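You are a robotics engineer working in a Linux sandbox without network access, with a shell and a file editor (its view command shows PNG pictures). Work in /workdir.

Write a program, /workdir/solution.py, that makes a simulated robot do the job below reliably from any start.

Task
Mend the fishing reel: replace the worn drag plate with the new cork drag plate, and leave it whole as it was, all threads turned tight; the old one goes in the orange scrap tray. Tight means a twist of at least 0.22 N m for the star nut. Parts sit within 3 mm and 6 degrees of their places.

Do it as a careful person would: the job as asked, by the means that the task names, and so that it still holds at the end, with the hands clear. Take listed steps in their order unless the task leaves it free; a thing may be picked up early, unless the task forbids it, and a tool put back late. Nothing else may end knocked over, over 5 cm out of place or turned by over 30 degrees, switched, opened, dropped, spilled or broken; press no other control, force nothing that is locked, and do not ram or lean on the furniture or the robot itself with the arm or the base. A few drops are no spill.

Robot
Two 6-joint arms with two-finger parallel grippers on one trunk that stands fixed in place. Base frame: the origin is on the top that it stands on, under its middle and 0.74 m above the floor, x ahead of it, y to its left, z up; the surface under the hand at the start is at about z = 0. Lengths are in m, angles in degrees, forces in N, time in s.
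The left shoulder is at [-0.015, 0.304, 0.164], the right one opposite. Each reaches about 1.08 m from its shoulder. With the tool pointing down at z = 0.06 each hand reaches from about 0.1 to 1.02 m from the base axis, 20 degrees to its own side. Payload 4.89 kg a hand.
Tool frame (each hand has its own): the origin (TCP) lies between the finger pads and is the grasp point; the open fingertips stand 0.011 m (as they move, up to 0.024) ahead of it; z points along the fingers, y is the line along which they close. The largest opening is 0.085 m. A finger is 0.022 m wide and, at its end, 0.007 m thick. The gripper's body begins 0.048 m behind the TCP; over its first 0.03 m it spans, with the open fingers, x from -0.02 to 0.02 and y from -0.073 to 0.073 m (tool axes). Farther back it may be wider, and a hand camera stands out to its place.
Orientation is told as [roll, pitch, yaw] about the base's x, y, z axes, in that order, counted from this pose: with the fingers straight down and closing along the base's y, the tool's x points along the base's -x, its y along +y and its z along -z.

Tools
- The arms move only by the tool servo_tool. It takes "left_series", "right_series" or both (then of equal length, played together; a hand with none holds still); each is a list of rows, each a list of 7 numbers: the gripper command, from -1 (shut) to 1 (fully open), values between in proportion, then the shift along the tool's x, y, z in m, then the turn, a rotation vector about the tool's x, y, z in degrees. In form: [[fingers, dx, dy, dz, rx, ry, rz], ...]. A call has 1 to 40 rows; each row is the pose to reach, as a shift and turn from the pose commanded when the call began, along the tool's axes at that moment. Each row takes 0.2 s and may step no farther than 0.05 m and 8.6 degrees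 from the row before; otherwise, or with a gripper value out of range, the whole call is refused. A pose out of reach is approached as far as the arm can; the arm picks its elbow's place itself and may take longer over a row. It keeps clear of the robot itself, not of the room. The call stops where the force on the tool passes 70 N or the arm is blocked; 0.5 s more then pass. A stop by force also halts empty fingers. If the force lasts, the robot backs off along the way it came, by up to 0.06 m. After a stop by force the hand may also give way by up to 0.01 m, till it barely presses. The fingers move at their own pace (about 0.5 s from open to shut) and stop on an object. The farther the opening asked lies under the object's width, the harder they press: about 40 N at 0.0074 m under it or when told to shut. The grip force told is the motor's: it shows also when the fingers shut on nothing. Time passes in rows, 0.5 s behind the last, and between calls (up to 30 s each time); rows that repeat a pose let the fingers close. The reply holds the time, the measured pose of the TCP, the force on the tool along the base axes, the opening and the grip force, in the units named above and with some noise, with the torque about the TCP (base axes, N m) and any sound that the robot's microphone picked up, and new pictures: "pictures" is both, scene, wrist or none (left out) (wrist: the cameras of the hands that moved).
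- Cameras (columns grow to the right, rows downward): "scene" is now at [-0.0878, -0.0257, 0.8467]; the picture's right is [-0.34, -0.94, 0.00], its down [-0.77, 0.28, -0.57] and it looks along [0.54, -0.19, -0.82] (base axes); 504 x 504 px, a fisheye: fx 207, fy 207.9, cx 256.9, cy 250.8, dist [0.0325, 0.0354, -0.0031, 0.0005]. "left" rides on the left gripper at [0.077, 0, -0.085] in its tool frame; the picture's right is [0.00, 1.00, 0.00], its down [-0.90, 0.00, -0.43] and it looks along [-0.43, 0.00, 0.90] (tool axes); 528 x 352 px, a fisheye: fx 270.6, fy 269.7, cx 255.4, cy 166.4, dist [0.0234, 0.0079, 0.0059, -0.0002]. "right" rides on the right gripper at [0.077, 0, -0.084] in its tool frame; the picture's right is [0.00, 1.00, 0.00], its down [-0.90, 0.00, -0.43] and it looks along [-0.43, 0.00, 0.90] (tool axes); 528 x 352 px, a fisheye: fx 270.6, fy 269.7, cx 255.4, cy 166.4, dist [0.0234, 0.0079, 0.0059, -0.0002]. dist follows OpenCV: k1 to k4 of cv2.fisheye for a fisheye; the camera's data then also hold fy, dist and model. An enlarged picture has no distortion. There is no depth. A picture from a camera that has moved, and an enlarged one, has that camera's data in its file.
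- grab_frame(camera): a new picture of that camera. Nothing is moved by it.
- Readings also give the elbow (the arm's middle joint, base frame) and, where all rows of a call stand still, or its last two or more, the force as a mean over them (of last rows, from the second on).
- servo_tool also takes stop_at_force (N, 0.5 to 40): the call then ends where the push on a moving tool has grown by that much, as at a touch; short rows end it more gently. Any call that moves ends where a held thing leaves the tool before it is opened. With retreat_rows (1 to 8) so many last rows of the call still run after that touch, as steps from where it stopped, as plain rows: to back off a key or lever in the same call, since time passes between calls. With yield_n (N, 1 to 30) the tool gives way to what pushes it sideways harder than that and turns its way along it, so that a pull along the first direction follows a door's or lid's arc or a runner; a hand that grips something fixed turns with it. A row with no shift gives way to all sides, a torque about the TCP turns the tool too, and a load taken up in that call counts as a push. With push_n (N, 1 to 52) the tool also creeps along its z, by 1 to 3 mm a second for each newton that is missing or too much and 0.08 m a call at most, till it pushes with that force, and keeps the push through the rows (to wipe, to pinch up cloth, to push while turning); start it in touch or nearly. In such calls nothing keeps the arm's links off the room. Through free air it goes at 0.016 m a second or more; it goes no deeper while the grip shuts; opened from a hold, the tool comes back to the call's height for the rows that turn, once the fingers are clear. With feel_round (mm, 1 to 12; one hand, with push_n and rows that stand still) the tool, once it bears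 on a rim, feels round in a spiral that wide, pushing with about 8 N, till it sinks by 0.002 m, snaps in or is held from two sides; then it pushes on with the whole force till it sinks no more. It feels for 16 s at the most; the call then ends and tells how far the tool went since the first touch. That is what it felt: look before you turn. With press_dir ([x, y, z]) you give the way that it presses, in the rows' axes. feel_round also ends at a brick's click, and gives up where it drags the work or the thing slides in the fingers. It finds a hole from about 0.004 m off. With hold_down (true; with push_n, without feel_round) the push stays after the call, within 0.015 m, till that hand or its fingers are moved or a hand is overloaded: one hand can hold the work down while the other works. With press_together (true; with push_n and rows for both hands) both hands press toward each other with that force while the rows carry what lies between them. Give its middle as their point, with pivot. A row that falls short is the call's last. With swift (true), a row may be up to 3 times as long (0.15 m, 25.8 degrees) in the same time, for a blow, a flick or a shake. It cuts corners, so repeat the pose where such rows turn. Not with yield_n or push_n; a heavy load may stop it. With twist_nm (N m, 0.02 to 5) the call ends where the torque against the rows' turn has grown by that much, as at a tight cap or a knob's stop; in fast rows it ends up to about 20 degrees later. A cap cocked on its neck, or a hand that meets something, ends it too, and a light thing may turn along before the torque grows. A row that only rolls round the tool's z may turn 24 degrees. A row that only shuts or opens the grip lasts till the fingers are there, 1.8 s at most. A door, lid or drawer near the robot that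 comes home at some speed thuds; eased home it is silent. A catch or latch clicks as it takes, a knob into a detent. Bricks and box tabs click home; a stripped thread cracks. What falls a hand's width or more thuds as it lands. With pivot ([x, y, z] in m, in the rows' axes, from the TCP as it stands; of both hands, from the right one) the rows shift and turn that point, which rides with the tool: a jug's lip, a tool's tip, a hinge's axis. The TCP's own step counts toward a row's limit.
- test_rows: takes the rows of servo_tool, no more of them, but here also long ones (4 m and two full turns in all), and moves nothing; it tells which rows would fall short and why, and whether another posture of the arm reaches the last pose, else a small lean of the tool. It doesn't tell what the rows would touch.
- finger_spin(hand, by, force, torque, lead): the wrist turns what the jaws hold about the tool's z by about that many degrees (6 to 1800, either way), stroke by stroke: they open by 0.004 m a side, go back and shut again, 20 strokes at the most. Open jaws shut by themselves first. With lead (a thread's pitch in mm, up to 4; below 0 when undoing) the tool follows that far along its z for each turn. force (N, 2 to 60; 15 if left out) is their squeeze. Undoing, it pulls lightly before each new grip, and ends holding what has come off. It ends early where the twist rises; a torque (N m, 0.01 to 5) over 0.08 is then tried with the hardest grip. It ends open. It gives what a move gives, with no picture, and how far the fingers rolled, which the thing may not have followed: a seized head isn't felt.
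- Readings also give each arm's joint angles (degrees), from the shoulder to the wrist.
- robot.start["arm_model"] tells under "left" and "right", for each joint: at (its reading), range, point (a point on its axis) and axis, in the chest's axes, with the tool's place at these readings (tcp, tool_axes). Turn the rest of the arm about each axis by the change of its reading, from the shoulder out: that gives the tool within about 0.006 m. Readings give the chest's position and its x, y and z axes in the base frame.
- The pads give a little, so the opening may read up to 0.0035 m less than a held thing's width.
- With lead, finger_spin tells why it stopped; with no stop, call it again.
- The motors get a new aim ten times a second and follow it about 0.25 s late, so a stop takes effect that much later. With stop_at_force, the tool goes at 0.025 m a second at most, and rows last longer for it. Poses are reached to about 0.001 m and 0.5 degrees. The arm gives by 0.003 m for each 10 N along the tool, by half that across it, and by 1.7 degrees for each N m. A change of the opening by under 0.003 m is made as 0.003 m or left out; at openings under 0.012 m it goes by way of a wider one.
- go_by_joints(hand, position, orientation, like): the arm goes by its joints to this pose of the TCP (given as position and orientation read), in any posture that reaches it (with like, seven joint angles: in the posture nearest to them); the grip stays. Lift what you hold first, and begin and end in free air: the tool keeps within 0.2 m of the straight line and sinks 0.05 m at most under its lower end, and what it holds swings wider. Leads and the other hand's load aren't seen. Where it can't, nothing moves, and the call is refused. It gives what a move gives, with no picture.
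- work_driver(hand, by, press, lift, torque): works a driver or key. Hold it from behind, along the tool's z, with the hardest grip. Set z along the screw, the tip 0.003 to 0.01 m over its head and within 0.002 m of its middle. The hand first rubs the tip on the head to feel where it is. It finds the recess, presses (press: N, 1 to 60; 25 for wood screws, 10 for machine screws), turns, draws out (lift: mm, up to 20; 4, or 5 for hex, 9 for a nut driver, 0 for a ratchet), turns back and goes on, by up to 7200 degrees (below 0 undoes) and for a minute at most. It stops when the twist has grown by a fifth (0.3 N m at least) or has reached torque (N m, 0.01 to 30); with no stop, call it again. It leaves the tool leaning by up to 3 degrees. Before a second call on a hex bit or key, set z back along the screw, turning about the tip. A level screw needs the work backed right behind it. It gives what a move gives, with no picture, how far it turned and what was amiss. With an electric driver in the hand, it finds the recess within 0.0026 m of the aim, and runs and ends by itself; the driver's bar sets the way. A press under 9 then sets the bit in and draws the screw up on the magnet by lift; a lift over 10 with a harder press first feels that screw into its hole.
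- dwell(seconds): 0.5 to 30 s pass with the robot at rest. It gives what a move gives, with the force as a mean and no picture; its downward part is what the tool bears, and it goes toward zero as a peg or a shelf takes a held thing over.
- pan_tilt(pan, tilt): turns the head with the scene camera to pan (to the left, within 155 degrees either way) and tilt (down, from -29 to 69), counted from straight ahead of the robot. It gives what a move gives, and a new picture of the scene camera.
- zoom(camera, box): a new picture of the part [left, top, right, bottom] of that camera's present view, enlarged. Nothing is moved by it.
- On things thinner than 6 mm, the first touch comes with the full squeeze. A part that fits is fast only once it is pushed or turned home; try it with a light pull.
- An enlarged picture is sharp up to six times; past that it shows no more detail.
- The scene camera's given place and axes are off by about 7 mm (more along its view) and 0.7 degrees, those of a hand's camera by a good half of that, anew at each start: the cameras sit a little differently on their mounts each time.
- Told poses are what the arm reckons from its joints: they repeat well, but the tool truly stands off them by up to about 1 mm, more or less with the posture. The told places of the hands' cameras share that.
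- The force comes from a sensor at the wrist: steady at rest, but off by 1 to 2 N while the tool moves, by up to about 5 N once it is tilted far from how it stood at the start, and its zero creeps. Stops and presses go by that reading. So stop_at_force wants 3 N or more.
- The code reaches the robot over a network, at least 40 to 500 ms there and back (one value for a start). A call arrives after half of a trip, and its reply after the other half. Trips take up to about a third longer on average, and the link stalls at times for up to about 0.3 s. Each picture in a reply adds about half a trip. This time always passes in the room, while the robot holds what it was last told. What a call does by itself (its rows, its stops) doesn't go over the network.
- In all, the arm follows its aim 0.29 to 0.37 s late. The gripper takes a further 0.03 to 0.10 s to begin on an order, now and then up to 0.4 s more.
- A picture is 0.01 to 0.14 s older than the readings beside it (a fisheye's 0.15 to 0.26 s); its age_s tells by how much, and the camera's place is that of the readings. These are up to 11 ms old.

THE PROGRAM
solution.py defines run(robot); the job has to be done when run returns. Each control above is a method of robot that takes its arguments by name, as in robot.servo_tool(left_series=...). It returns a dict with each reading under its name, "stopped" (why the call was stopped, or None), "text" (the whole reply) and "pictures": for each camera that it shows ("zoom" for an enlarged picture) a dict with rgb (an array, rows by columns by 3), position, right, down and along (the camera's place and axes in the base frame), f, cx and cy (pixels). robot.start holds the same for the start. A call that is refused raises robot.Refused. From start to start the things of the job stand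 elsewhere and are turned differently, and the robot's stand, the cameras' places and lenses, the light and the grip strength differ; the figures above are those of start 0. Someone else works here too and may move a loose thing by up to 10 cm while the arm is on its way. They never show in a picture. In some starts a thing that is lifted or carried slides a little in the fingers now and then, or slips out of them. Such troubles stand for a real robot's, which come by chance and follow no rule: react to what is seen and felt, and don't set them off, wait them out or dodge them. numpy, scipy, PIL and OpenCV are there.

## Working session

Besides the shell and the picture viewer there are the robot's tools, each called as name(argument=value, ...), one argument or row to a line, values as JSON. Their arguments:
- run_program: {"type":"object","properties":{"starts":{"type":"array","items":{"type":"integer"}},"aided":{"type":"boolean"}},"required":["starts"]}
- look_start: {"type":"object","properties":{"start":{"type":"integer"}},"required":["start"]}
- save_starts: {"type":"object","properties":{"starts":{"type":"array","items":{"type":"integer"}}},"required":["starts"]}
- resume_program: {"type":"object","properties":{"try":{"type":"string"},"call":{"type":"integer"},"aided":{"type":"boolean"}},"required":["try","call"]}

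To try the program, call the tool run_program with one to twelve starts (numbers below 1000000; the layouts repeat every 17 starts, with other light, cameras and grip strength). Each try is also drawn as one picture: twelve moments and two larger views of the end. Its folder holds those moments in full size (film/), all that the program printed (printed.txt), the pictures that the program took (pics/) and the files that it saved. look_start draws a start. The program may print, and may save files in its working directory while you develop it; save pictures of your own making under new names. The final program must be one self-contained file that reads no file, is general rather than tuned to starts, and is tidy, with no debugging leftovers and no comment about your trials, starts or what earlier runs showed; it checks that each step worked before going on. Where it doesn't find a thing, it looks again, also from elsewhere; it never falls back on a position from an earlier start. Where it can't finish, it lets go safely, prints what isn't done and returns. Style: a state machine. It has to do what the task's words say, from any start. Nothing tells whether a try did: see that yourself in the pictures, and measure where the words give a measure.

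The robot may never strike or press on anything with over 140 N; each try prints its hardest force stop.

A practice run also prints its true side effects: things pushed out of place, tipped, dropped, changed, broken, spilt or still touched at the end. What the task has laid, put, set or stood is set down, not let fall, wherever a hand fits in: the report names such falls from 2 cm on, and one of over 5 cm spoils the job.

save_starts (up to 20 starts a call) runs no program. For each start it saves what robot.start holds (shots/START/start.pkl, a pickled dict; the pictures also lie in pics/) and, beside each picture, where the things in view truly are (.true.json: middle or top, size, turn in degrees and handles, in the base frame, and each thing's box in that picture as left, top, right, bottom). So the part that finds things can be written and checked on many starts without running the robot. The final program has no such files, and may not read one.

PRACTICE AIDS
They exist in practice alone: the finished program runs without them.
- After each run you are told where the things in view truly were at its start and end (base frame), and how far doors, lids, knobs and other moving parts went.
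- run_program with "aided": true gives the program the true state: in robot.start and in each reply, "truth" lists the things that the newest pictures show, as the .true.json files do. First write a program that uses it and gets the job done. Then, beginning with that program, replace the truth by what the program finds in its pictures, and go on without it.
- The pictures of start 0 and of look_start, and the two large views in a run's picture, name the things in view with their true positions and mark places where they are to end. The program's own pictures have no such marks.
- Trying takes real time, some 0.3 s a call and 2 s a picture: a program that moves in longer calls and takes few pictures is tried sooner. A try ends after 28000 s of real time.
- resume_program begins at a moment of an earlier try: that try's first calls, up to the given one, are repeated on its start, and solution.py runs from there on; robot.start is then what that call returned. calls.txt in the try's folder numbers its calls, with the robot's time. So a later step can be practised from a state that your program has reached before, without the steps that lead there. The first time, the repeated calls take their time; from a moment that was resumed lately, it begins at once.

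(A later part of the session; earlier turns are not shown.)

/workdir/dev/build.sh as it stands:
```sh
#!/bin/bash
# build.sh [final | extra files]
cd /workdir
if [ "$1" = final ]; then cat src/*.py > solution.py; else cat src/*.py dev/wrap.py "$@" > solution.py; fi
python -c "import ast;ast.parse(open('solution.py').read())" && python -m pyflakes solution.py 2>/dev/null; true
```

```bash
cd /workdir && sed -n 300,540p src/g_job.py
```

```text
            stances.append(stance.moved((spot[2] - lowest(self.balls(stance))) * Z))
        if self.travel(stances, above=HOVER) is None:
            return False
        if not hand.probe(-(HOVER + 0.008) * Z, TOUCH):
            self.rise()
            return False
        self.lying[self.part] = Pose(at_height(self.held_place(), spot[2]), hand.stance.yaw - hold.yaw)
        self.release(0.05 if hold.roll else SPARE)
        if hold.roll:
            hand.go(hand.aim.moved(-0.05 * hand.aim.axes[:, 2]))
        self.rise()
        return True

    def look_again(self):
        """Measure the part where it should lie; tell whether it lies flat there."""
        known = self.lying[self.part]
        if pose := self.see_lying(self.part, known.place):
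            self.lying[self.part] = self.same_way_round(pose, known.yaw)
        return pose is not None

    def same_way_round(self, pose, yaw):
        return replace(pose, yaw=yaw + self.part.turn(pose.yaw - yaw))

    def park(self):
        tried = []
        for spot in self.free_spots(self.part):
            if all(span(spot, other) > 0.05 for other in tried):
                tried.append(spot)
                if not self.set_down(spot):
                    continue
                if self.look_again():
                    return self.decide
                self.bare[np.linalg.norm(flat_grid(BENCH, BENCH_HALF, CELL) - spot, axis=-1) < 0.01] = 0
                raise Slipped
        raise Stuck(f'there is no room for the {self.part.name}')

    def scrap(self):
        floor = self.tray.place + TRAY_FLOOR * Z
        if not any(self.set_down(floor + aside * heading(bearing(floor - self.hand.base))) for aside in (0, 0.02)):
            self.setback('the worn plate does not go into the tray')
            return self.park
        place = self.lying[WORN].place
        pose = self.lying[WORN] if self.look_again() else self.examine(WORN, place)[1]
        self.measure_tray()
        self.scrapped = pose is not None and self.in_tray(pose.place, 0.02) and pose.place[2] < TRAY_HEIGHT
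        if not self.scrapped:
            raise Slipped
        return self.decide

    # onto the spindle

    def fetch(self):
        """Pick up a part that lies flat."""
        part = self.part
        if part not in self.lying:
            return self.recover
        known = self.lying[part]
        self.release()
        leans = {WORN: (25, 35), CORK: (0, 15, 25, 35)}.get(part, (0,))
        choice = self.approach([known], plan_holds(part, leans), wound=-WRIST_RANGE if part is NUT else 0)
        if choice is None:
            return self.rescue
        if not self.look_again():
            raise Slipped
        if span(self.lying[part].place, known.place) > 0.005:
            return self.fetch
        if self.on_wrong_face():
            return self.turn_over
        if not self.pick_up(choice[0], self.lying[part]):
            return self.fetch
        if part is WORN:
            return self.scrap
        if not self.check_hold():
            self.setback(f'the {part.name} does not sit straight in the fingers')
            return self.park
        return self.put_on

    def on_wrong_face(self):
        if self.part is CORK:
            place = self.lying[CORK].place
            now = speckle(self.hand.look_at(place + CORK.height * Z, CORK.radius + 0.004), place)
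            self.speckle = max(self.speckle, now)
            return now < 0.45 * self.speckle
        return self.part is NUT and self.nut_inverted

    def turn_over(self):
        """Take the part with the tool leaning far one way, to put it down leaning the other way."""
        part = self.part
        self.setback(f'the {part.name} keeps lying upside down')
        choice = self.approach([self.lying[part]], plan_holds(part, [-40], range(30, 360, 60) if part is NUT else None))
        if choice is None:
            return self.rescue
        if not self.pick_up(*choice):
            return self.fetch
        self.hold, self.nut_inverted = self.hold.overturned(), False
        return self.park

    def put_on(self):
        hold, part = self.hold, self.part
        over = at_height(self.reel.place, OVER_SPINDLE)
        as_it_was = self.reel.yaw + hold.yaw
        if part not in (SPOOL, COLLAR) or self.travel([hold.upright(over, as_it_was)]) is None:
            self.arrive([hold.upright(over, yaw) for yaw in ([as_it_was + 180] if part is SPOOL else ALL_YAWS)],
                        wound=-WRIST_RANGE if part is NUT else None)
        if not self.check_hold() or not self.slide_down():
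            self.setback(f'the {part.name} does not go on the spindle')
            self.draw_off()
            return self.park
        self.stack.append(part)
        if part is NUT:
            return self.screw
        self.release()
        self.rise()
        return self.check_seat

    def slide_down(self):
        """Centre the held part and lower it over the spindle to where it comes to rest; tell whether it got there."""
        hand, part = self.hand, self.part
        turn = part.turn(self.reel.yaw + self.hold.yaw - hand.aim.yaw) if part is SPOOL else 0
        hand.settle(self.hold.upright(at_height(self.reel.place, OVER_SPINDLE), hand.aim.yaw + turn))
        rest = THREAD_START if part is NUT else part.seat
        for attempt in range(4):
            way = self.held_place()[2] - rest + 0.003
            if abs(self.hold.lean) < 20:
                way = min(way, hand.aim.place[2] + PALM - SPINDLE_TOP - 0.001)
            if not hand.probe(-way * Z, TOUCH * (1 + attempt / 2)):
                return True
            if self.held_place()[2] > rest + 0.0015 and not self.check_hold():
                break
            if self.held_place()[2] < rest + (0.0015 if part is NUT else 0.003):
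                return True
            if self.held_place()[2] > THREAD_START:
                hand.feel_for_hole()
        return False

    def check_seat(self):
        pose = self.see_on_spindle(self.part)
        if pose is None:
            raise Slipped
        return self.judge_seat(pose)

    def judge_seat(self, pose):
        part = self.part
        is_turned = part is SPOOL and abs(wrap(pose.yaw - self.reel.yaw, 180)) > 4
        self.askew = part is not NUT and (is_turned or pose.place[2] > part.seat + 0.0035)
        if self.askew:
            self.setback(f'the {part.name} does not sit right')
        return self.decide

    # trouble

    def recover(self):
        """Find the part again after it has slipped or been moved."""
        part, known = self.part, self.lying.pop(self.part, self.reel)
        near, yaw = (self.held_place(), self.hand.aim.yaw - self.hold.yaw) if self.hold else (known.place, known.yaw)
        self.stack = [other for other in self.stack if other is not part]
        self.askew = False
        self.release()
        self.rise()
        belongs = part is WORN or WORN in self.stack or self.scrapped and self.stack == MENDED[:MENDED.index(part)]
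        if belongs and span(near, self.reel.place) < 0.08:
            self.stack.append(part)
            if self.face(self.seat(part).place, 0.17, unit(Z + 0.5 * heading(bearing(self.hand.base - near)))):
                if pose := self.see_on_spindle(part):
                    return self.judge_seat(pose)
            self.stack.pop()
        pose = self.search(part, near)
        if pose is None:
            raise Stuck(f'the {part.name} was not found')
        if belongs and pose.tilt < 8 and np.linalg.norm(pose.place - self.seat(part).place) < 0.004 and self.scrapped:
            self.stack.append(part)
            return self.judge_seat(pose)
        self.threaded &= part is not NUT
        self.lying[part] = self.same_way_round(pose, yaw)
        flat = pose.tilt < 15 and pose.place[2] < TRAY_HEIGHT / 2 and self.look_again()
        in_the_way = span(pose.place, self.reel.place) < 0.06 + part.radius or self.in_tray(pose.place)
        return self.decide if flat and not in_the_way else self.rescue

    def rescue(self):
        """Pick up a part that leans, stands on edge or lies in a corner, to lay it flat in the open."""
        part, pose = self.part, self.lying[self.part]
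        poses = [pose, pose.overturned(part.height)] if part.two_faced else [pose]
        for spare in (SPARE, SPARE / 2):
            self.release(spare)
            if choice := self.approach(poses, rescue_holds(part)):
                break
        else:
            raise Stuck(f'the {part.name} lies where the fingers cannot get at it')
        hold, pose = choice
        if self.pick_up(hold, pose):
            return self.scrap if part is WORN else self.park
        self.failed_grips.append(hold.at(pose))
        return self.recover

    def back_off(self):
        """After a bump: go up, and keep higher from now on."""
        self.clutter += 0.03
        carrying = self.hold and self.part not in self.stack
        if not carrying:
            self.release()
        self.hand.probe(HOVER * Z, 5 * TOUCH)
        return self.survey if self.bare is None else self.park if carrying else self.decide

    # the end

    def finish(self):
        pose = self.see_on_spindle(NUT)
        if pose is None or pose.place[2] > NUT.seat + 0.003:
            self.setback('the star nut is not down on the collar')
            self.tight, self.askew = False, True
            return self.decide
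        self.hand.go(self.hand.aim.at(0.3))
        print('Done: the cork plate is in, the star nut is tight and the worn plate lies in the tray.')
        return None

    def give_up(self, trouble):
        """Put down what the hand carries, move it clear and tell what is left to do."""
        hand = self.hand
        try:
            if self.hold and self.part not in self.stack:
                if not any(self.set_down(spot) for spot in self.free_spots(self.part)[:200:40]):
                    hand.probe(-hand.aim.place[2] * Z, TOUCH)
        except (Slipped, Bumped, self.robot.Refused):
            pass
        self.release()
        self.withdraw()
        hand.probe(max(0.25 - hand.aim.place[2], 0.01) * Z, 5 * TOUCH)
        undone = [f'the {part.name} is not on the reel' for part in MENDED if part not in self.stack]
        undone += ['the worn plate is not in the tray'] * (not self.scrapped)
        undone += ['the star nut has not been tightened'] * (not self.tight)
        print(f'Not done, because {trouble}: {"; ".join(undone)}.')


def run(robot):
    Job(robot).run()
```

```bash
cd /workdir && cp -r src dev/src_v4 && dev/build.sh final && wc -l solution.py && grep -n "open(\|print(\|import " solution.py
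```

```text
1647 solution.py
6:from dataclasses import dataclass, replace
7:from functools import cached_property
8:from itertools import product
10:import cv2
11:import numpy as np
12:from scipy.optimize import least_squares
13:from scipy.spatial.transform import Rotation
1625:        print('Done: the cork plate is in, the star nut is tight and the worn plate lies in the tray.')
1643:        print(f'Not done, because {trouble}: {"; ".join(undone)}.')
```

run_program(
  starts=[600,601,602,603,604,605,606,607,608,609,610,611],
)

```text
start 600: the program ran to its end; ended at 460 s after 240 calls; force stops 0; side effects: none; picture: runs/042_start600/film.png
truly, at the start (base frame, m): new cork drag plate middle [0.209, -0.178, 0.005], turned 154.0 degrees; reel spool middle [0.18, -0.102, 0.072], turned -45.0 degrees; star nut middle [0.18, -0.102, 0.109], turned -45.0 degrees; scrap top [0.332, -0.334, 0.004], turned -157.0 degrees; reel leaflet middle [0.362, 0.034, 0.133], turned -50.0 degrees; blue fishing line spool middle [0.742, -0.191, 0.011], turned -45.0 degrees
truly, at the end (base frame, m): new cork drag plate middle [0.18, -0.102, 0.045], turned 170.0 degrees; reel spool middle [0.18, -0.102, 0.072], turned -45.0 degrees; brass collar middle [0.18, -0.103, 0.097], turned -45.0 degrees; star nut middle [0.18, -0.102, 0.109], turned 180.0 degrees; worn drag plate middle [0.334, -0.335, 0.009], turned -60.0 degrees; scrap top [0.332, -0.334, 0.004], turned -157.0 degrees; reel leaflet middle [0.362, 0.034, 0.133], turned -50.0 degrees; orange scrap tray middle [0.332, -0.334, 0.01], turned -157.0 degrees
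Done: the cork plate is in, the star nut is tight and the worn plate lies in the tray.

start 601: the program ran to its end; ended at 404 s after 240 calls; force stops 0; side effects: none; picture: runs/042_start601/film.png
truly, at the start (base frame, m): new cork drag plate middle [0.255, -0.245, 0.005], turned -8.0 degrees; reel spool middle [0.305, -0.1, 0.072], turned -90.0 degrees; brass collar middle [0.305, -0.1, 0.097], turned -90.0 degrees; star nut middle [0.305, -0.1, 0.109], turned -90.0 degrees; scrap top [0.425, -0.448, 0.004], turned -85.0 degrees; reel leaflet middle [0.616, -0.102, 0.133], turned -103.0 degrees; blue fishing line spool middle [0.64, -0.56, 0.011], turned -90.0 degrees; orange scrap tray middle [0.425, -0.448, 0.01], turned -85.0 degrees
truly, at the end (base frame, m): new cork drag plate middle [0.305, -0.1, 0.045], turned 6.0 degrees; reel spool middle [0.305, -0.1, 0.072], turned -90.0 degrees; brass collar middle [0.305, -0.1, 0.097], turned -90.0 degrees; star nut middle [0.305, -0.1, 0.109], turned 109.0 degrees; worn drag plate middle [0.425, -0.45, 0.009], turned 165.0 degrees; scrap top [0.425, -0.448, 0.004], turned -85.0 degrees; reel leaflet middle [0.616, -0.102, 0.133], turned -103.0 degrees
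Done: the cork plate is in, the star nut is tight and the worn plate lies in the tray.

start 602: the program ran to its end; ended at 558 s after 332 calls; force stops 0; side effects: none; picture: runs/042_start602/film.png
truly, at the start (base frame, m): new cork drag plate middle [0.182, -0.325, 0.005], turned 142.0 degrees; reel spool middle [0.251, -0.173, 0.072], turned -45.0 degrees; brass collar middle [0.251, -0.173, 0.097], turned -45.0 degrees; star nut middle [0.251, -0.173, 0.109], turned -45.0 degrees; scrap top [0.461, -0.292, 0.004], turned -129.0 degrees; reel leaflet middle [0.529, -0.001, 0.133], turned -43.0 degrees; orange scrap tray middle [0.461, -0.292, 0.01], turned -129.0 degrees
truly, at the end (base frame, m): new cork drag plate middle [0.251, -0.173, 0.045], turned -172.0 degrees; reel spool middle [0.251, -0.173, 0.072], turned -45.0 degrees; brass collar middle [0.251, -0.173, 0.097], turned -42.0 degrees; star nut middle [0.251, -0.173, 0.109], turned 149.0 degrees; worn drag plate middle [0.462, -0.294, 0.009], turned -31.0 degrees; scrap top [0.461, -0.292, 0.004], turned -129.0 degrees; orange scrap tray middle [0.461, -0.292, 0.01], turned -129.0 degrees; reel leaflet middle [0.529, -0.001, 0.133], turned -43.0 degrees
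Done: the cork plate is in, the star nut is tight and the worn plate lies in the tray.

start 603: the program ran to its end; ended at 567 s after 276 calls; force stops 0; side effects: none; picture: runs/042_start603/film.png
truly, at the start (base frame, m): new cork drag plate middle [0.091, -0.048, 0.005], turned -162.0 degrees; reel spool middle [0.18, -0.102, 0.072], turned -45.0 degrees; brass collar middle [0.18, -0.102, 0.097], turned -45.0 degrees; star nut middle [0.18, -0.102, 0.109], turned -45.0 degrees; scrap top [0.262, -0.331, 0.004], turned 47.0 degrees; reel leaflet middle [0.308, 0.075, 0.133], turned -36.0 degrees
truly, at the end (base frame, m): new cork drag plate middle [0.18, -0.103, 0.045], turned -176.0 degrees; reel spool middle [0.181, -0.103, 0.072], turned -45.0 degrees; brass collar middle [0.181, -0.102, 0.097], turned -45.0 degrees; star nut middle [0.18, -0.102, 0.109], turned -179.0 degrees; worn drag plate middle [0.263, -0.331, 0.009], turned -135.0 degrees; scrap top [0.262, -0.331, 0.004], turned 47.0 degrees; reel leaflet middle [0.308, 0.075, 0.133], turned -36.0 degrees; orange scrap tray middle [0.262, -0.331, 0.01], turned 47.0 degrees
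Done: the cork plate is in, the star nut is tight and the worn plate lies in the tray.

start 604: the program ran to its end; ended at 440 s after 278 calls; force stops 0; side effects: none; picture: runs/042_start604/film.png
truly, at the start (base frame, m): new cork drag plate middle [0.239, -0.23, 0.005], turned -173.0 degrees; reel spool middle [0.305, -0.15, 0.072], turned -90.0 degrees; brass collar middle [0.305, -0.15, 0.097], turned -90.0 degrees; star nut middle [0.305, -0.15, 0.109], turned -90.0 degrees; scrap top [0.37, -0.412, 0.004], turned -152.0 degrees; blue fishing line spool middle [0.64, -0.61, 0.011], turned -90.0 degrees; reel leaflet middle [0.639, -0.18, 0.133], turned -89.0 degrees; orange scrap tray middle [0.37, -0.412, 0.01], turned -152.0 degrees
truly, at the end (base frame, m): new cork drag plate middle [0.305, -0.15, 0.045], turned -160.0 degrees; reel spool middle [0.305, -0.15, 0.072], turned -90.0 degrees; brass collar middle [0.305, -0.15, 0.097], turned -90.0 degrees; star nut middle [0.305, -0.15, 0.109], turned 92.0 degrees; worn drag plate middle [0.37, -0.413, 0.009], turned -135.0 degrees; scrap top [0.37, -0.412, 0.004], turned -152.0 degrees; reel leaflet middle [0.639, -0.18, 0.133], turned -89.0 degrees; orange scrap tray middle [0.37, -0.412, 0.01], turned -152.0 degrees
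Done: the cork plate is in, the star nut is tight and the worn plate lies in the tray.

start 605: the program ran to its end; ended at 460 s after 278 calls; force stops 0; side effects: none; picture: runs/042_start605/film.png
truly, at the start (base frame, m): new cork drag plate middle [0.355, -0.026, 0.005], turned 111.0 degrees; reel spool middle [0.305, -0.15, 0.072], turned -90.0 degrees; brass collar middle [0.305, -0.15, 0.097], turned -90.0 degrees; star nut middle [0.305, -0.15, 0.109], turned -90.0 degrees; scrap top [0.25, -0.287, 0.004], turned 172.0 degrees; reel leaflet middle [0.588, -0.168, 0.133], turned -99.0 degrees; blue fishing line spool middle [0.64, -0.61, 0.011], turned -90.0 degrees
truly, at the end (base frame, m): new cork drag plate middle [0.305, -0.15, 0.045], turned 102.0 degrees; reel spool middle [0.305, -0.15, 0.072], turned -90.0 degrees; brass collar middle [0.305, -0.15, 0.097], turned -90.0 degrees; star nut middle [0.305, -0.15, 0.109], turned 92.0 degrees; worn drag plate middle [0.252, -0.288, 0.009], turned -120.0 degrees; scrap top [0.25, -0.287, 0.004], turned 172.0 degrees; orange scrap tray middle [0.25, -0.287, 0.01], turned 172.0 degrees; reel leaflet middle [0.588, -0.168, 0.133], turned -99.0 degrees
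Done: the cork plate is in, the star nut is tight and the worn plate lies in the tray.

start 606: the program ran to its end; ended at 467 s after 248 calls; force stops 0; side effects: none; picture: runs/042_start606/film.png
truly, at the start (base frame, m): new cork drag plate middle [0.166, -0.28, 0.005], turned 26.0 degrees; reel spool middle [0.251, -0.173, 0.072], turned -45.0 degrees; brass collar middle [0.251, -0.173, 0.097], turned -45.0 degrees; star nut middle [0.251, -0.173, 0.109], turned -45.0 degrees; scrap top [0.245, -0.386, 0.004], turned 151.0 degrees; reel leaflet middle [0.508, 0.049, 0.133], turned -48.0 degrees
truly, at the end (base frame, m): new cork drag plate middle [0.251, -0.173, 0.045], turned 26.0 degrees; reel spool middle [0.251, -0.173, 0.072], turned -45.0 degrees; brass collar middle [0.251, -0.173, 0.097], turned -46.0 degrees; star nut middle [0.251, -0.173, 0.109], turned 150.0 degrees; worn drag plate middle [0.246, -0.387, 0.009], turned -105.0 degrees; scrap top [0.245, -0.386, 0.004], turned 151.0 degrees; orange scrap tray middle [0.245, -0.386, 0.01], turned 151.0 degrees; reel leaflet middle [0.508, 0.049, 0.133], turned -48.0 degrees
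Done: the cork plate is in, the star nut is tight and the worn plate lies in the tray.

start 607: the program ran to its end; ended at 519 s after 290 calls; force stops 0; side effects: none; picture: runs/042_start607/film.png
truly, at the start (base frame, m): new cork drag plate middle [0.13, -0.276, 0.005], turned 10.0 degrees; reel spool middle [0.305, -0.15, 0.072], turned -90.0 degrees; brass collar middle [0.305, -0.15, 0.097], turned -90.0 degrees; star nut middle [0.305, -0.15, 0.109], turned -90.0 degrees; scrap top [0.321, -0.354, 0.004], turned -94.0 degrees; blue fishing line spool middle [0.64, -0.61, 0.011], turned -90.0 degrees; reel leaflet middle [0.617, -0.034, 0.133], turned -95.0 degrees; orange scrap tray middle [0.321, -0.354, 0.01], turned -94.0 degrees
truly, at the end (base frame, m): new cork drag plate middle [0.306, -0.15, 0.045], turned 10.0 degrees; reel spool middle [0.306, -0.15, 0.072], turned -91.0 degrees; brass collar middle [0.305, -0.15, 0.097], turned -90.0 degrees; star nut middle [0.305, -0.15, 0.109], turned 90.0 degrees; worn drag plate middle [0.322, -0.356, 0.009], turned -135.0 degrees; scrap top [0.321, -0.354, 0.004], turned -94.0 degrees; orange scrap tray middle [0.321, -0.354, 0.01], turned -94.0 degrees; reel leaflet middle [0.617, -0.034, 0.133], turned -95.0 degrees
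Done: the cork plate is in, the star nut is tight and the worn plate lies in the tray.

start 608: the program ran to its end; ended at 452 s after 264 calls; force stops 0; side effects: none; picture: runs/042_start608/film.png
truly, at the start (base frame, m): new cork drag plate middle [0.282, -0.245, 0.005], turned -86.0 degrees; reel spool middle [0.305, -0.15, 0.072], turned -90.0 degrees; brass collar middle [0.305, -0.15, 0.097], turned -90.0 degrees; star nut middle [0.305, -0.15, 0.109], turned -90.0 degrees; scrap top [0.118, -0.213, 0.004], turned -27.0 degrees; reel leaflet middle [0.647, -0.122, 0.133], turned -85.0 degrees; blue fishing line spool middle [0.64, -0.61, 0.011], turned -90.0 degrees
truly, at the end (base frame, m): new cork drag plate middle [0.305, -0.15, 0.045], turned -70.0 degrees; reel spool middle [0.305, -0.15, 0.072], turned -90.0 degrees; brass collar middle [0.305, -0.15, 0.097], turned -90.0 degrees; star nut middle [0.305, -0.15, 0.109], turned -29.0 degrees; worn drag plate middle [0.118, -0.214, 0.009], turned -75.0 degrees; scrap top [0.118, -0.213, 0.004], turned -27.0 degrees; orange scrap tray middle [0.118, -0.213, 0.01], turned -27.0 degrees; reel leaflet middle [0.647, -0.122, 0.133], turned -85.0 degrees
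Done: the cork plate is in, the star nut is tight and the worn plate lies in the tray.

start 609: the program ran to its end; ended at 420 s after 242 calls; force stops 0; side effects: none; picture: runs/042_start609/film.png
truly, at the start (base frame, m): new cork drag plate middle [0.101, -0.207, 0.005], turned -109.0 degrees; reel spool middle [0.18, -0.102, 0.072], turned -45.0 degrees; brass collar middle [0.18, -0.102, 0.097], turned -45.0 degrees; star nut middle [0.18, -0.102, 0.109], turned -45.0 degrees; scrap top [0.311, -0.188, 0.004], turned 113.0 degrees; reel leaflet middle [0.363, 0.068, 0.133], turned -44.0 degrees; blue fishing line spool middle [0.742, -0.191, 0.011], turned -45.0 degrees; orange scrap tray middle [0.311, -0.188, 0.01], turned 113.0 degrees
truly, at the end (base frame, m): reel spool middle [0.18, -0.102, 0.072], turned -45.0 degrees; brass collar middle [0.181, -0.103, 0.097], turned -58.0 degrees; star nut middle [0.18, -0.102, 0.109], turned 177.0 degrees; worn drag plate middle [0.311, -0.188, 0.009], turned -60.0 degrees; scrap top [0.311, -0.188, 0.004], turned 113.0 degrees; reel leaflet middle [0.363, 0.068, 0.133], turned -44.0 degrees; orange scrap tray middle [0.311, -0.188, 0.01], turned 113.0 degrees
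Done: the cork plate is in, the star nut is tight and the worn plate lies in the tray.

start 610: the program ran to its end; ended at 474 s after 268 calls; force stops 0; side effects: none; picture: runs/042_start610/film.png
truly, at the start (base frame, m): new cork drag plate middle [0.374, -0.213, 0.005], turned -74.0 degrees; reel spool middle [0.18, -0.102, 0.072], turned -45.0 degrees; brass collar middle [0.18, -0.102, 0.097], turned -45.0 degrees; star nut middle [0.18, -0.102, 0.109], turned -45.0 degrees; scrap top [0.218, -0.322, 0.004], turned 0.0 degrees; reel leaflet middle [0.421, -0.029, 0.133], turned -47.0 degrees; blue fishing line spool middle [0.742, -0.191, 0.011], turned -45.0 degrees
truly, at the end (base frame, m): new cork drag plate middle [0.18, -0.102, 0.045], turned -46.0 degrees; reel spool middle [0.181, -0.103, 0.072], turned -45.0 degrees; brass collar middle [0.18, -0.103, 0.097], turned -48.0 degrees; star nut middle [0.18, -0.102, 0.109], turned -178.0 degrees; worn drag plate middle [0.219, -0.323, 0.009], turned -90.0 degrees; scrap top [0.218, -0.322, 0.004], turned 0.0 degrees; reel leaflet middle [0.421, -0.029, 0.133], turned -47.0 degrees; orange scrap tray middle [0.218, -0.322, 0.01], turned 0.0 degrees
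Done: the cork plate is in, the star nut is tight and the worn plate lies in the tray.

start 611: the program ran to its end; ended at 530 s after 285 calls; force stops 0; side effects: none; picture: runs/042_start611/film.png
truly, at the start (base frame, m): new cork drag plate middle [0.198, -0.337, 0.005], turned -119.0 degrees; reel spool middle [0.305, -0.15, 0.072], turned -90.0 degrees; brass collar middle [0.305, -0.15, 0.097], turned -90.0 degrees; star nut middle [0.305, -0.15, 0.109], turned -90.0 degrees; scrap top [0.332, -0.506, 0.004], turned -86.0 degrees; blue fishing line spool middle [0.64, -0.61, 0.011], turned -90.0 degrees; orange scrap tray middle [0.332, -0.506, 0.01], turned -86.0 degrees; reel leaflet middle [0.576, -0.243, 0.133], turned -103.0 degrees
truly, at the end (base frame, m): new cork drag plate middle [0.305, -0.151, 0.045], turned -90.0 degrees; reel spool middle [0.305, -0.15, 0.072], turned -90.0 degrees; brass collar middle [0.305, -0.15, 0.097], turned -90.0 degrees; star nut middle [0.305, -0.15, 0.109], turned 29.0 degrees; worn drag plate middle [0.332, -0.507, 0.009], turned -87.0 degrees; scrap top [0.332, -0.506, 0.004], turned -86.0 degrees; reel leaflet middle [0.576, -0.243, 0.133], turned -103.0 degrees
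Done: the cork plate is in, the star nut is tight and the worn plate lies in the tray.
```

View /workdir/runs/042_start609/film.png

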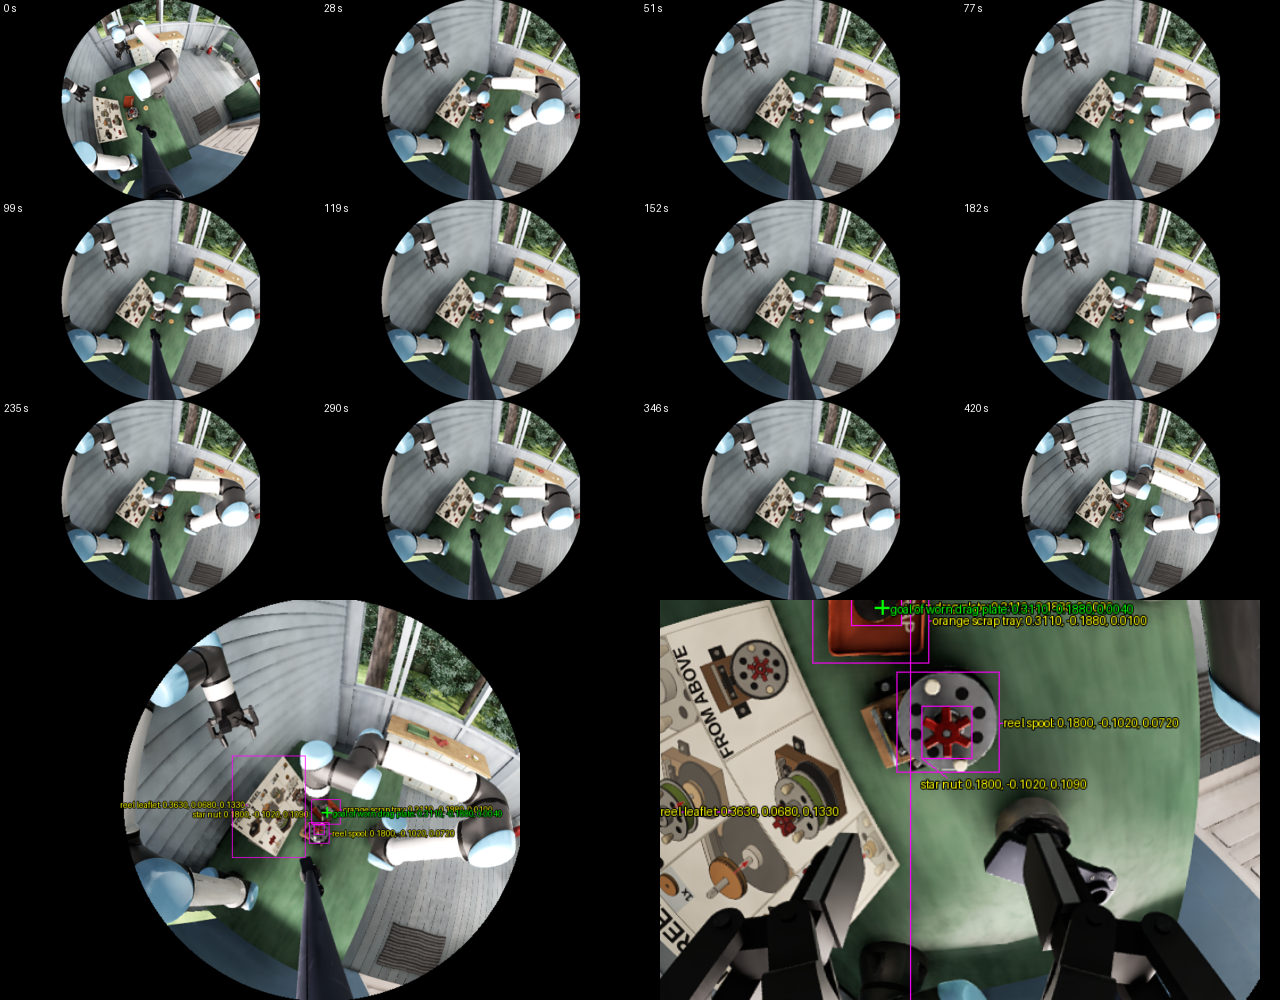

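```bash
cd /workdir && ls runs/042_start609 runs/042_start609/film && cat runs/042_start609/printed.txt && cat dev/x4.py dev/x5.py dev/x8.py dev/wrap.py
```

```text
runs/042_start609:
calls.txt
film
film.png
pics
printed.txt
solution.py

runs/042_start609/film:
00_0s.png
01_28s.png
02_51s.png
03_77s.png
04_99s.png
05_119s.png
06_152s.png
07_182s.png
08_235s.png
09_290s.png
10_346s.png
11_420s.png
Done: the cork plate is in, the star nut is tight and the worn plate lies in the tray.


# ======== dev: let go of carried parts at random, to exercise the recovery
DROP_P, DROP_MAX, DROP_PARTS = 0.5, 5, (NUT, COLLAR, SPOOL, CORK, WORN)
def experiment(job):
    rng = np.random.default_rng(int(job.robot.start['pictures']['right']['rgb'].sum()) + 1)
    hand, go, drops = job.hand, job.hand.go, []
    def _go(*stances):
        caller = _sys._getframe(1).f_code.co_name, _sys._getframe(2).f_code.co_name
        if (job.hold and caller[0] == 'travel' and job.part in DROP_PARTS and len(drops) < DROP_MAX and drops.count(job.part) < 2
                and abs(job.hold.lean) < 30 and rng.random() < DROP_P * (0.4 if job.part is SPOOL else 1)):
            path = hand.path(hand.aim, *stances); k = rng.integers(1, len(path) + 1)
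            for first in range(0, k, 40): hand.play(path[first:min(k, first + 40)])
            drops.append(job.part); hand.set_fingers(job.part.width + 0.004)
            LOG('DROP', job.part.name, _mm(job.held_place())); _trail.append('DROP')
            raise Slipped
        go(*stances)
    hand.go = _go
    Job.run(job)


# ======== dev: turn the nut and the cork plate over once before they go on
def experiment(job):
    real, done = job.on_wrong_face, []
    def once():
        out = real(); LOG('   face', job.part.name, out, job.speckle, 'tilt', {k[:8]: v.get('tilt') for k, v in job.robot.truth.items()})
        if job.part in (NUT, CORK) and job.part not in done:
            done.append(job.part); return True
        return out
    job.on_wrong_face = once
    Job.run(job)


# ======== dev: lay the spool upside down again and again, then let the program put it right
def experiment(job):
    rng = np.random.default_rng(int(job.robot.start['pictures']['right']['rgb'].sum()) + 2)
    hand, decide, park, count = job.hand, job.decide, job.park, []
    def _decide():
        if SPOOL not in job.lying: return decide()
        if count: return None
        job.part = SPOOL; count.append(1); job.release()
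        choice = job.approach([job.lying[SPOOL]], plan_holds(SPOOL, [-20], [0, 180, 15, 165, -15, 195]))
        if choice is None or not job.grip(*choice): _trail.append('nogrip'); return None
        del job.lying[SPOOL]; hold = job.hold; spots = job.free_spots(SPOOL)[:150]
        for k in rng.permutation(len(spots))[:8]:
            sts = [replace(hold, lean=70).upright(spots[k], yaw) for yaw in rng.choice(ALL_YAWS, 6)]
            if job.travel([s.moved(-lowest(job.balls(s)) * Z) for s in sts], above=0.02) is not None: break
        hand.probe(-0.04 * Z, 4); hand.set_fingers(0.08); job.hold = None
        job.lying[SPOOL] = Pose(spots[k]); hand.go(hand.aim.moved(-0.07 * hand.aim.axes[:, 2]))
        return job.recover
    def _park():
        if job.hold.roll and len(count) < 6:
            count.append(1); job.hold = rim_hold(job.hold.yaw, -job.hold.roll); spots = job.free_spots(SPOOL)[:200]
            for k in rng.permutation(len(spots))[:8]:
                sts = [replace(job.hold, roll=0.55 * job.hold.roll).upright(spots[k], yaw) for yaw in rng.choice(ALL_YAWS, 4)]
                if job.travel([s.moved(-lowest(job.balls(s)) * Z) for s in sts], above=0.02) is not None: break
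            hand.probe(-0.04 * Z, 4); job.release(0.05); hand.go(hand.aim.moved(-0.07 * hand.aim.axes[:, 2]))
            job.lying[SPOOL] = Pose(spots[k]); _trail.append('FLIP'); LOG('FLIP')
            return job.recover
        return park()
    job.decide, job.park = _decide, _park
    Job.run(job)


# ======== dev logging (not part of the final program)
import sys as _sys, pickle as _pickle, traceback as _tb
_log = open('log.txt', 'w'); _n = [0]; _seen = [0]
def LOG(*a): print(*a, file=_log, flush=True)
def _mm(v): return '[' + ' '.join('%.1f' % (1000 * x) for x in v) + ']'
def _chain():
    f, names = _sys._getframe(2), []
    while f and f.f_code.co_name != 'run':
        if not f.f_code.co_name.startswith(('_', '<')) and f.f_code.co_name != 'play': names.append(f.f_code.co_name)
        f = f.f_back
    return '/'.join(names[::-1])
class _Proxy:
    def __init__(s, r): s.r = r; s.start = r.start; s.Refused = r.Refused; s.t = 0; s.tests = 0; s.truth = {}
    def __getattr__(s, name):
        def _call(**kw):
            r = getattr(s.r, name)(**kw); _n[0] += 1
            for t in r.get('truth', []): s.truth[t['name']] = t
            if name == 'test_rows':
                if 'every row' not in r['text']: LOG(_n[0], '  test', r['text'][:150].replace('\n', ' '))
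            elif 'right_position' in r:
                s.t = r['t']
                extra = [l for l in r['text'].split('\n') if l and not l.startswith(('left_', 'right_', 'chest', 'head', 't:', 'stopped', 'right joints', 'left joints'))]
                LOG(_n[0], '%.1f' % r['t'], _chain(), len(kw.get('right_series', [])), {k: v for k, v in kw.items() if 'series' not in k and k not in ('pictures', 'hand', 'position', 'like', 'orientation', 'press_dir')} or '', _mm(r['right_position']), r['right_orientation'], 'F', r['right_ft_force'], 'T', r['right_ft_torque'], 'w%.1f' % (1000 * r['right_grip_width']), 'f%.0f' % r['right_finger_force'], 'j%.0f' % r['right_joint angles'][6], r['stopped'] or '', ' '.join(extra))
            return r
        return _call
_see_part = see_part
def see_part(view, part, guess, freedoms, *a, **k):
    pose = _see_part(view, part, guess, freedoms, *a, **k); _seen[0] += 1
    place, edge = fit_rings(view, part.rings, guess, freedoms)
    LOG('   see%d' % _seen[0], _chain(), part.name, 'OK' if pose else 'NO', _mm(place), 'off', _mm(place - guess), 'edge %s col %.2f' % (np.round(edge, 2), colour_share(view, part, place)), 'yaw %.1f' % pose.yaw if pose else '')
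    _pickle.dump(({k: v for k, v in view.lens.items() if k != 'rgb'}, cv2.imencode('.png', view.lens['rgb'])[1], view.place, view.axes, part.name, guess, freedoms, place, pose is not None, _chain()), open('see%03d.pkl' % _seen[0], 'wb'))
    return pose
_locate = locate
def locate(views, part, middle, reach):
    out = _locate(views, part, middle, reach); _seen[0] += 1
    LOG('   loc%d' % _seen[0], _chain(), part.name, len(views), 'at', _mm(middle), 'score %.2f' % out[0], _mm(out[1].points(part.height / 2 * Z)), 'yaw %.0f tilt %.0f fall %.0f' % (out[1].yaw, out[1].tilt, out[1].fall))
    _pickle.dump(([({k: x for k, x in v.lens.items() if k != 'rgb'}, cv2.imencode('.png', v.lens['rgb'])[1], v.place, v.axes) for v in views], part.name, middle, reach, out[0], (out[1].place, out[1].yaw, out[1].tilt, out[1].fall)), open('loc%03d.pkl' % _seen[0], 'wb'))
    return out
_likely = likely_places
def likely_places(views, part, near, leaflet):  # leaflet = reel now
    out = _likely(views, part, near, leaflet); _seen[0] += 1; LOG('   likely%d' % _seen[0], part.name, len(views), ' '.join(map(_mm, out[:5])))
    _pickle.dump(([({k: x for k, x in v.lens.items() if k != 'rgb'}, cv2.imencode('.png', v.lens['rgb'])[1], v.place, v.axes) for v in views], part.name, near, (leaflet.place, leaflet.yaw)), open('lik%03d.pkl' % _seen[0], 'wb'))
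    return out
_fit_mount = fit_mount
def fit_mount(hand, shots, reel):
    out = _fit_mount(hand, shots, reel); LOG('   mount', _mm(hand.mount_error[:3]), np.round(np.degrees(hand.mount_error[3:]), 2), _mm(out[0].place), '%.2f misfit %.3f' % (out[0].yaw, 1000 * out[1])); return out
_trail = []
def _state(name):
    f = getattr(Job, name)
    def _g(self, *a):
        LOG('==', name, self.part.name, 'call', _n[0]); _trail.append(name + ':' + self.part.name[:4] if name in ('rescue', 'give_up', 'turn_over') else '')
        try: return f(self, *a)
        except Exception as e:
            LOG('!!', name, repr(e)); _trail.append('%s@%s:%s' % (type(e).__name__, name, self.part.name[:4])); raise
    setattr(Job, name, _g)
for _s in 'survey calibrate unscrew screw take_off lift_off park scrap fetch turn_over put_on check_seat recover rescue back_off finish give_up'.split(): _state(_s)
def run(robot):
    p = _Proxy(robot); job = Job(p)
    try: (experiment if 'experiment' in globals() else Job.run)(job)
    except Exception: LOG(_tb.format_exc()); print(_tb.format_exc()[-900:])
    print('t=%.0f calls=%d setbacks=%d' % (p.t, _n[0], job.setbacks), ' '.join(filter(None, _trail))[:500])
```

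```bash
cd /workdir && dev/build.sh && tail -3 solution.py
```

```text
    try: (experiment if 'experiment' in globals() else Job.run)(job)
    except Exception: LOG(_tb.format_exc()); print(_tb.format_exc()[-900:])
    print('t=%.0f calls=%d setbacks=%d' % (p.t, _n[0], job.setbacks), ' '.join(filter(None, _trail))[:500])
```

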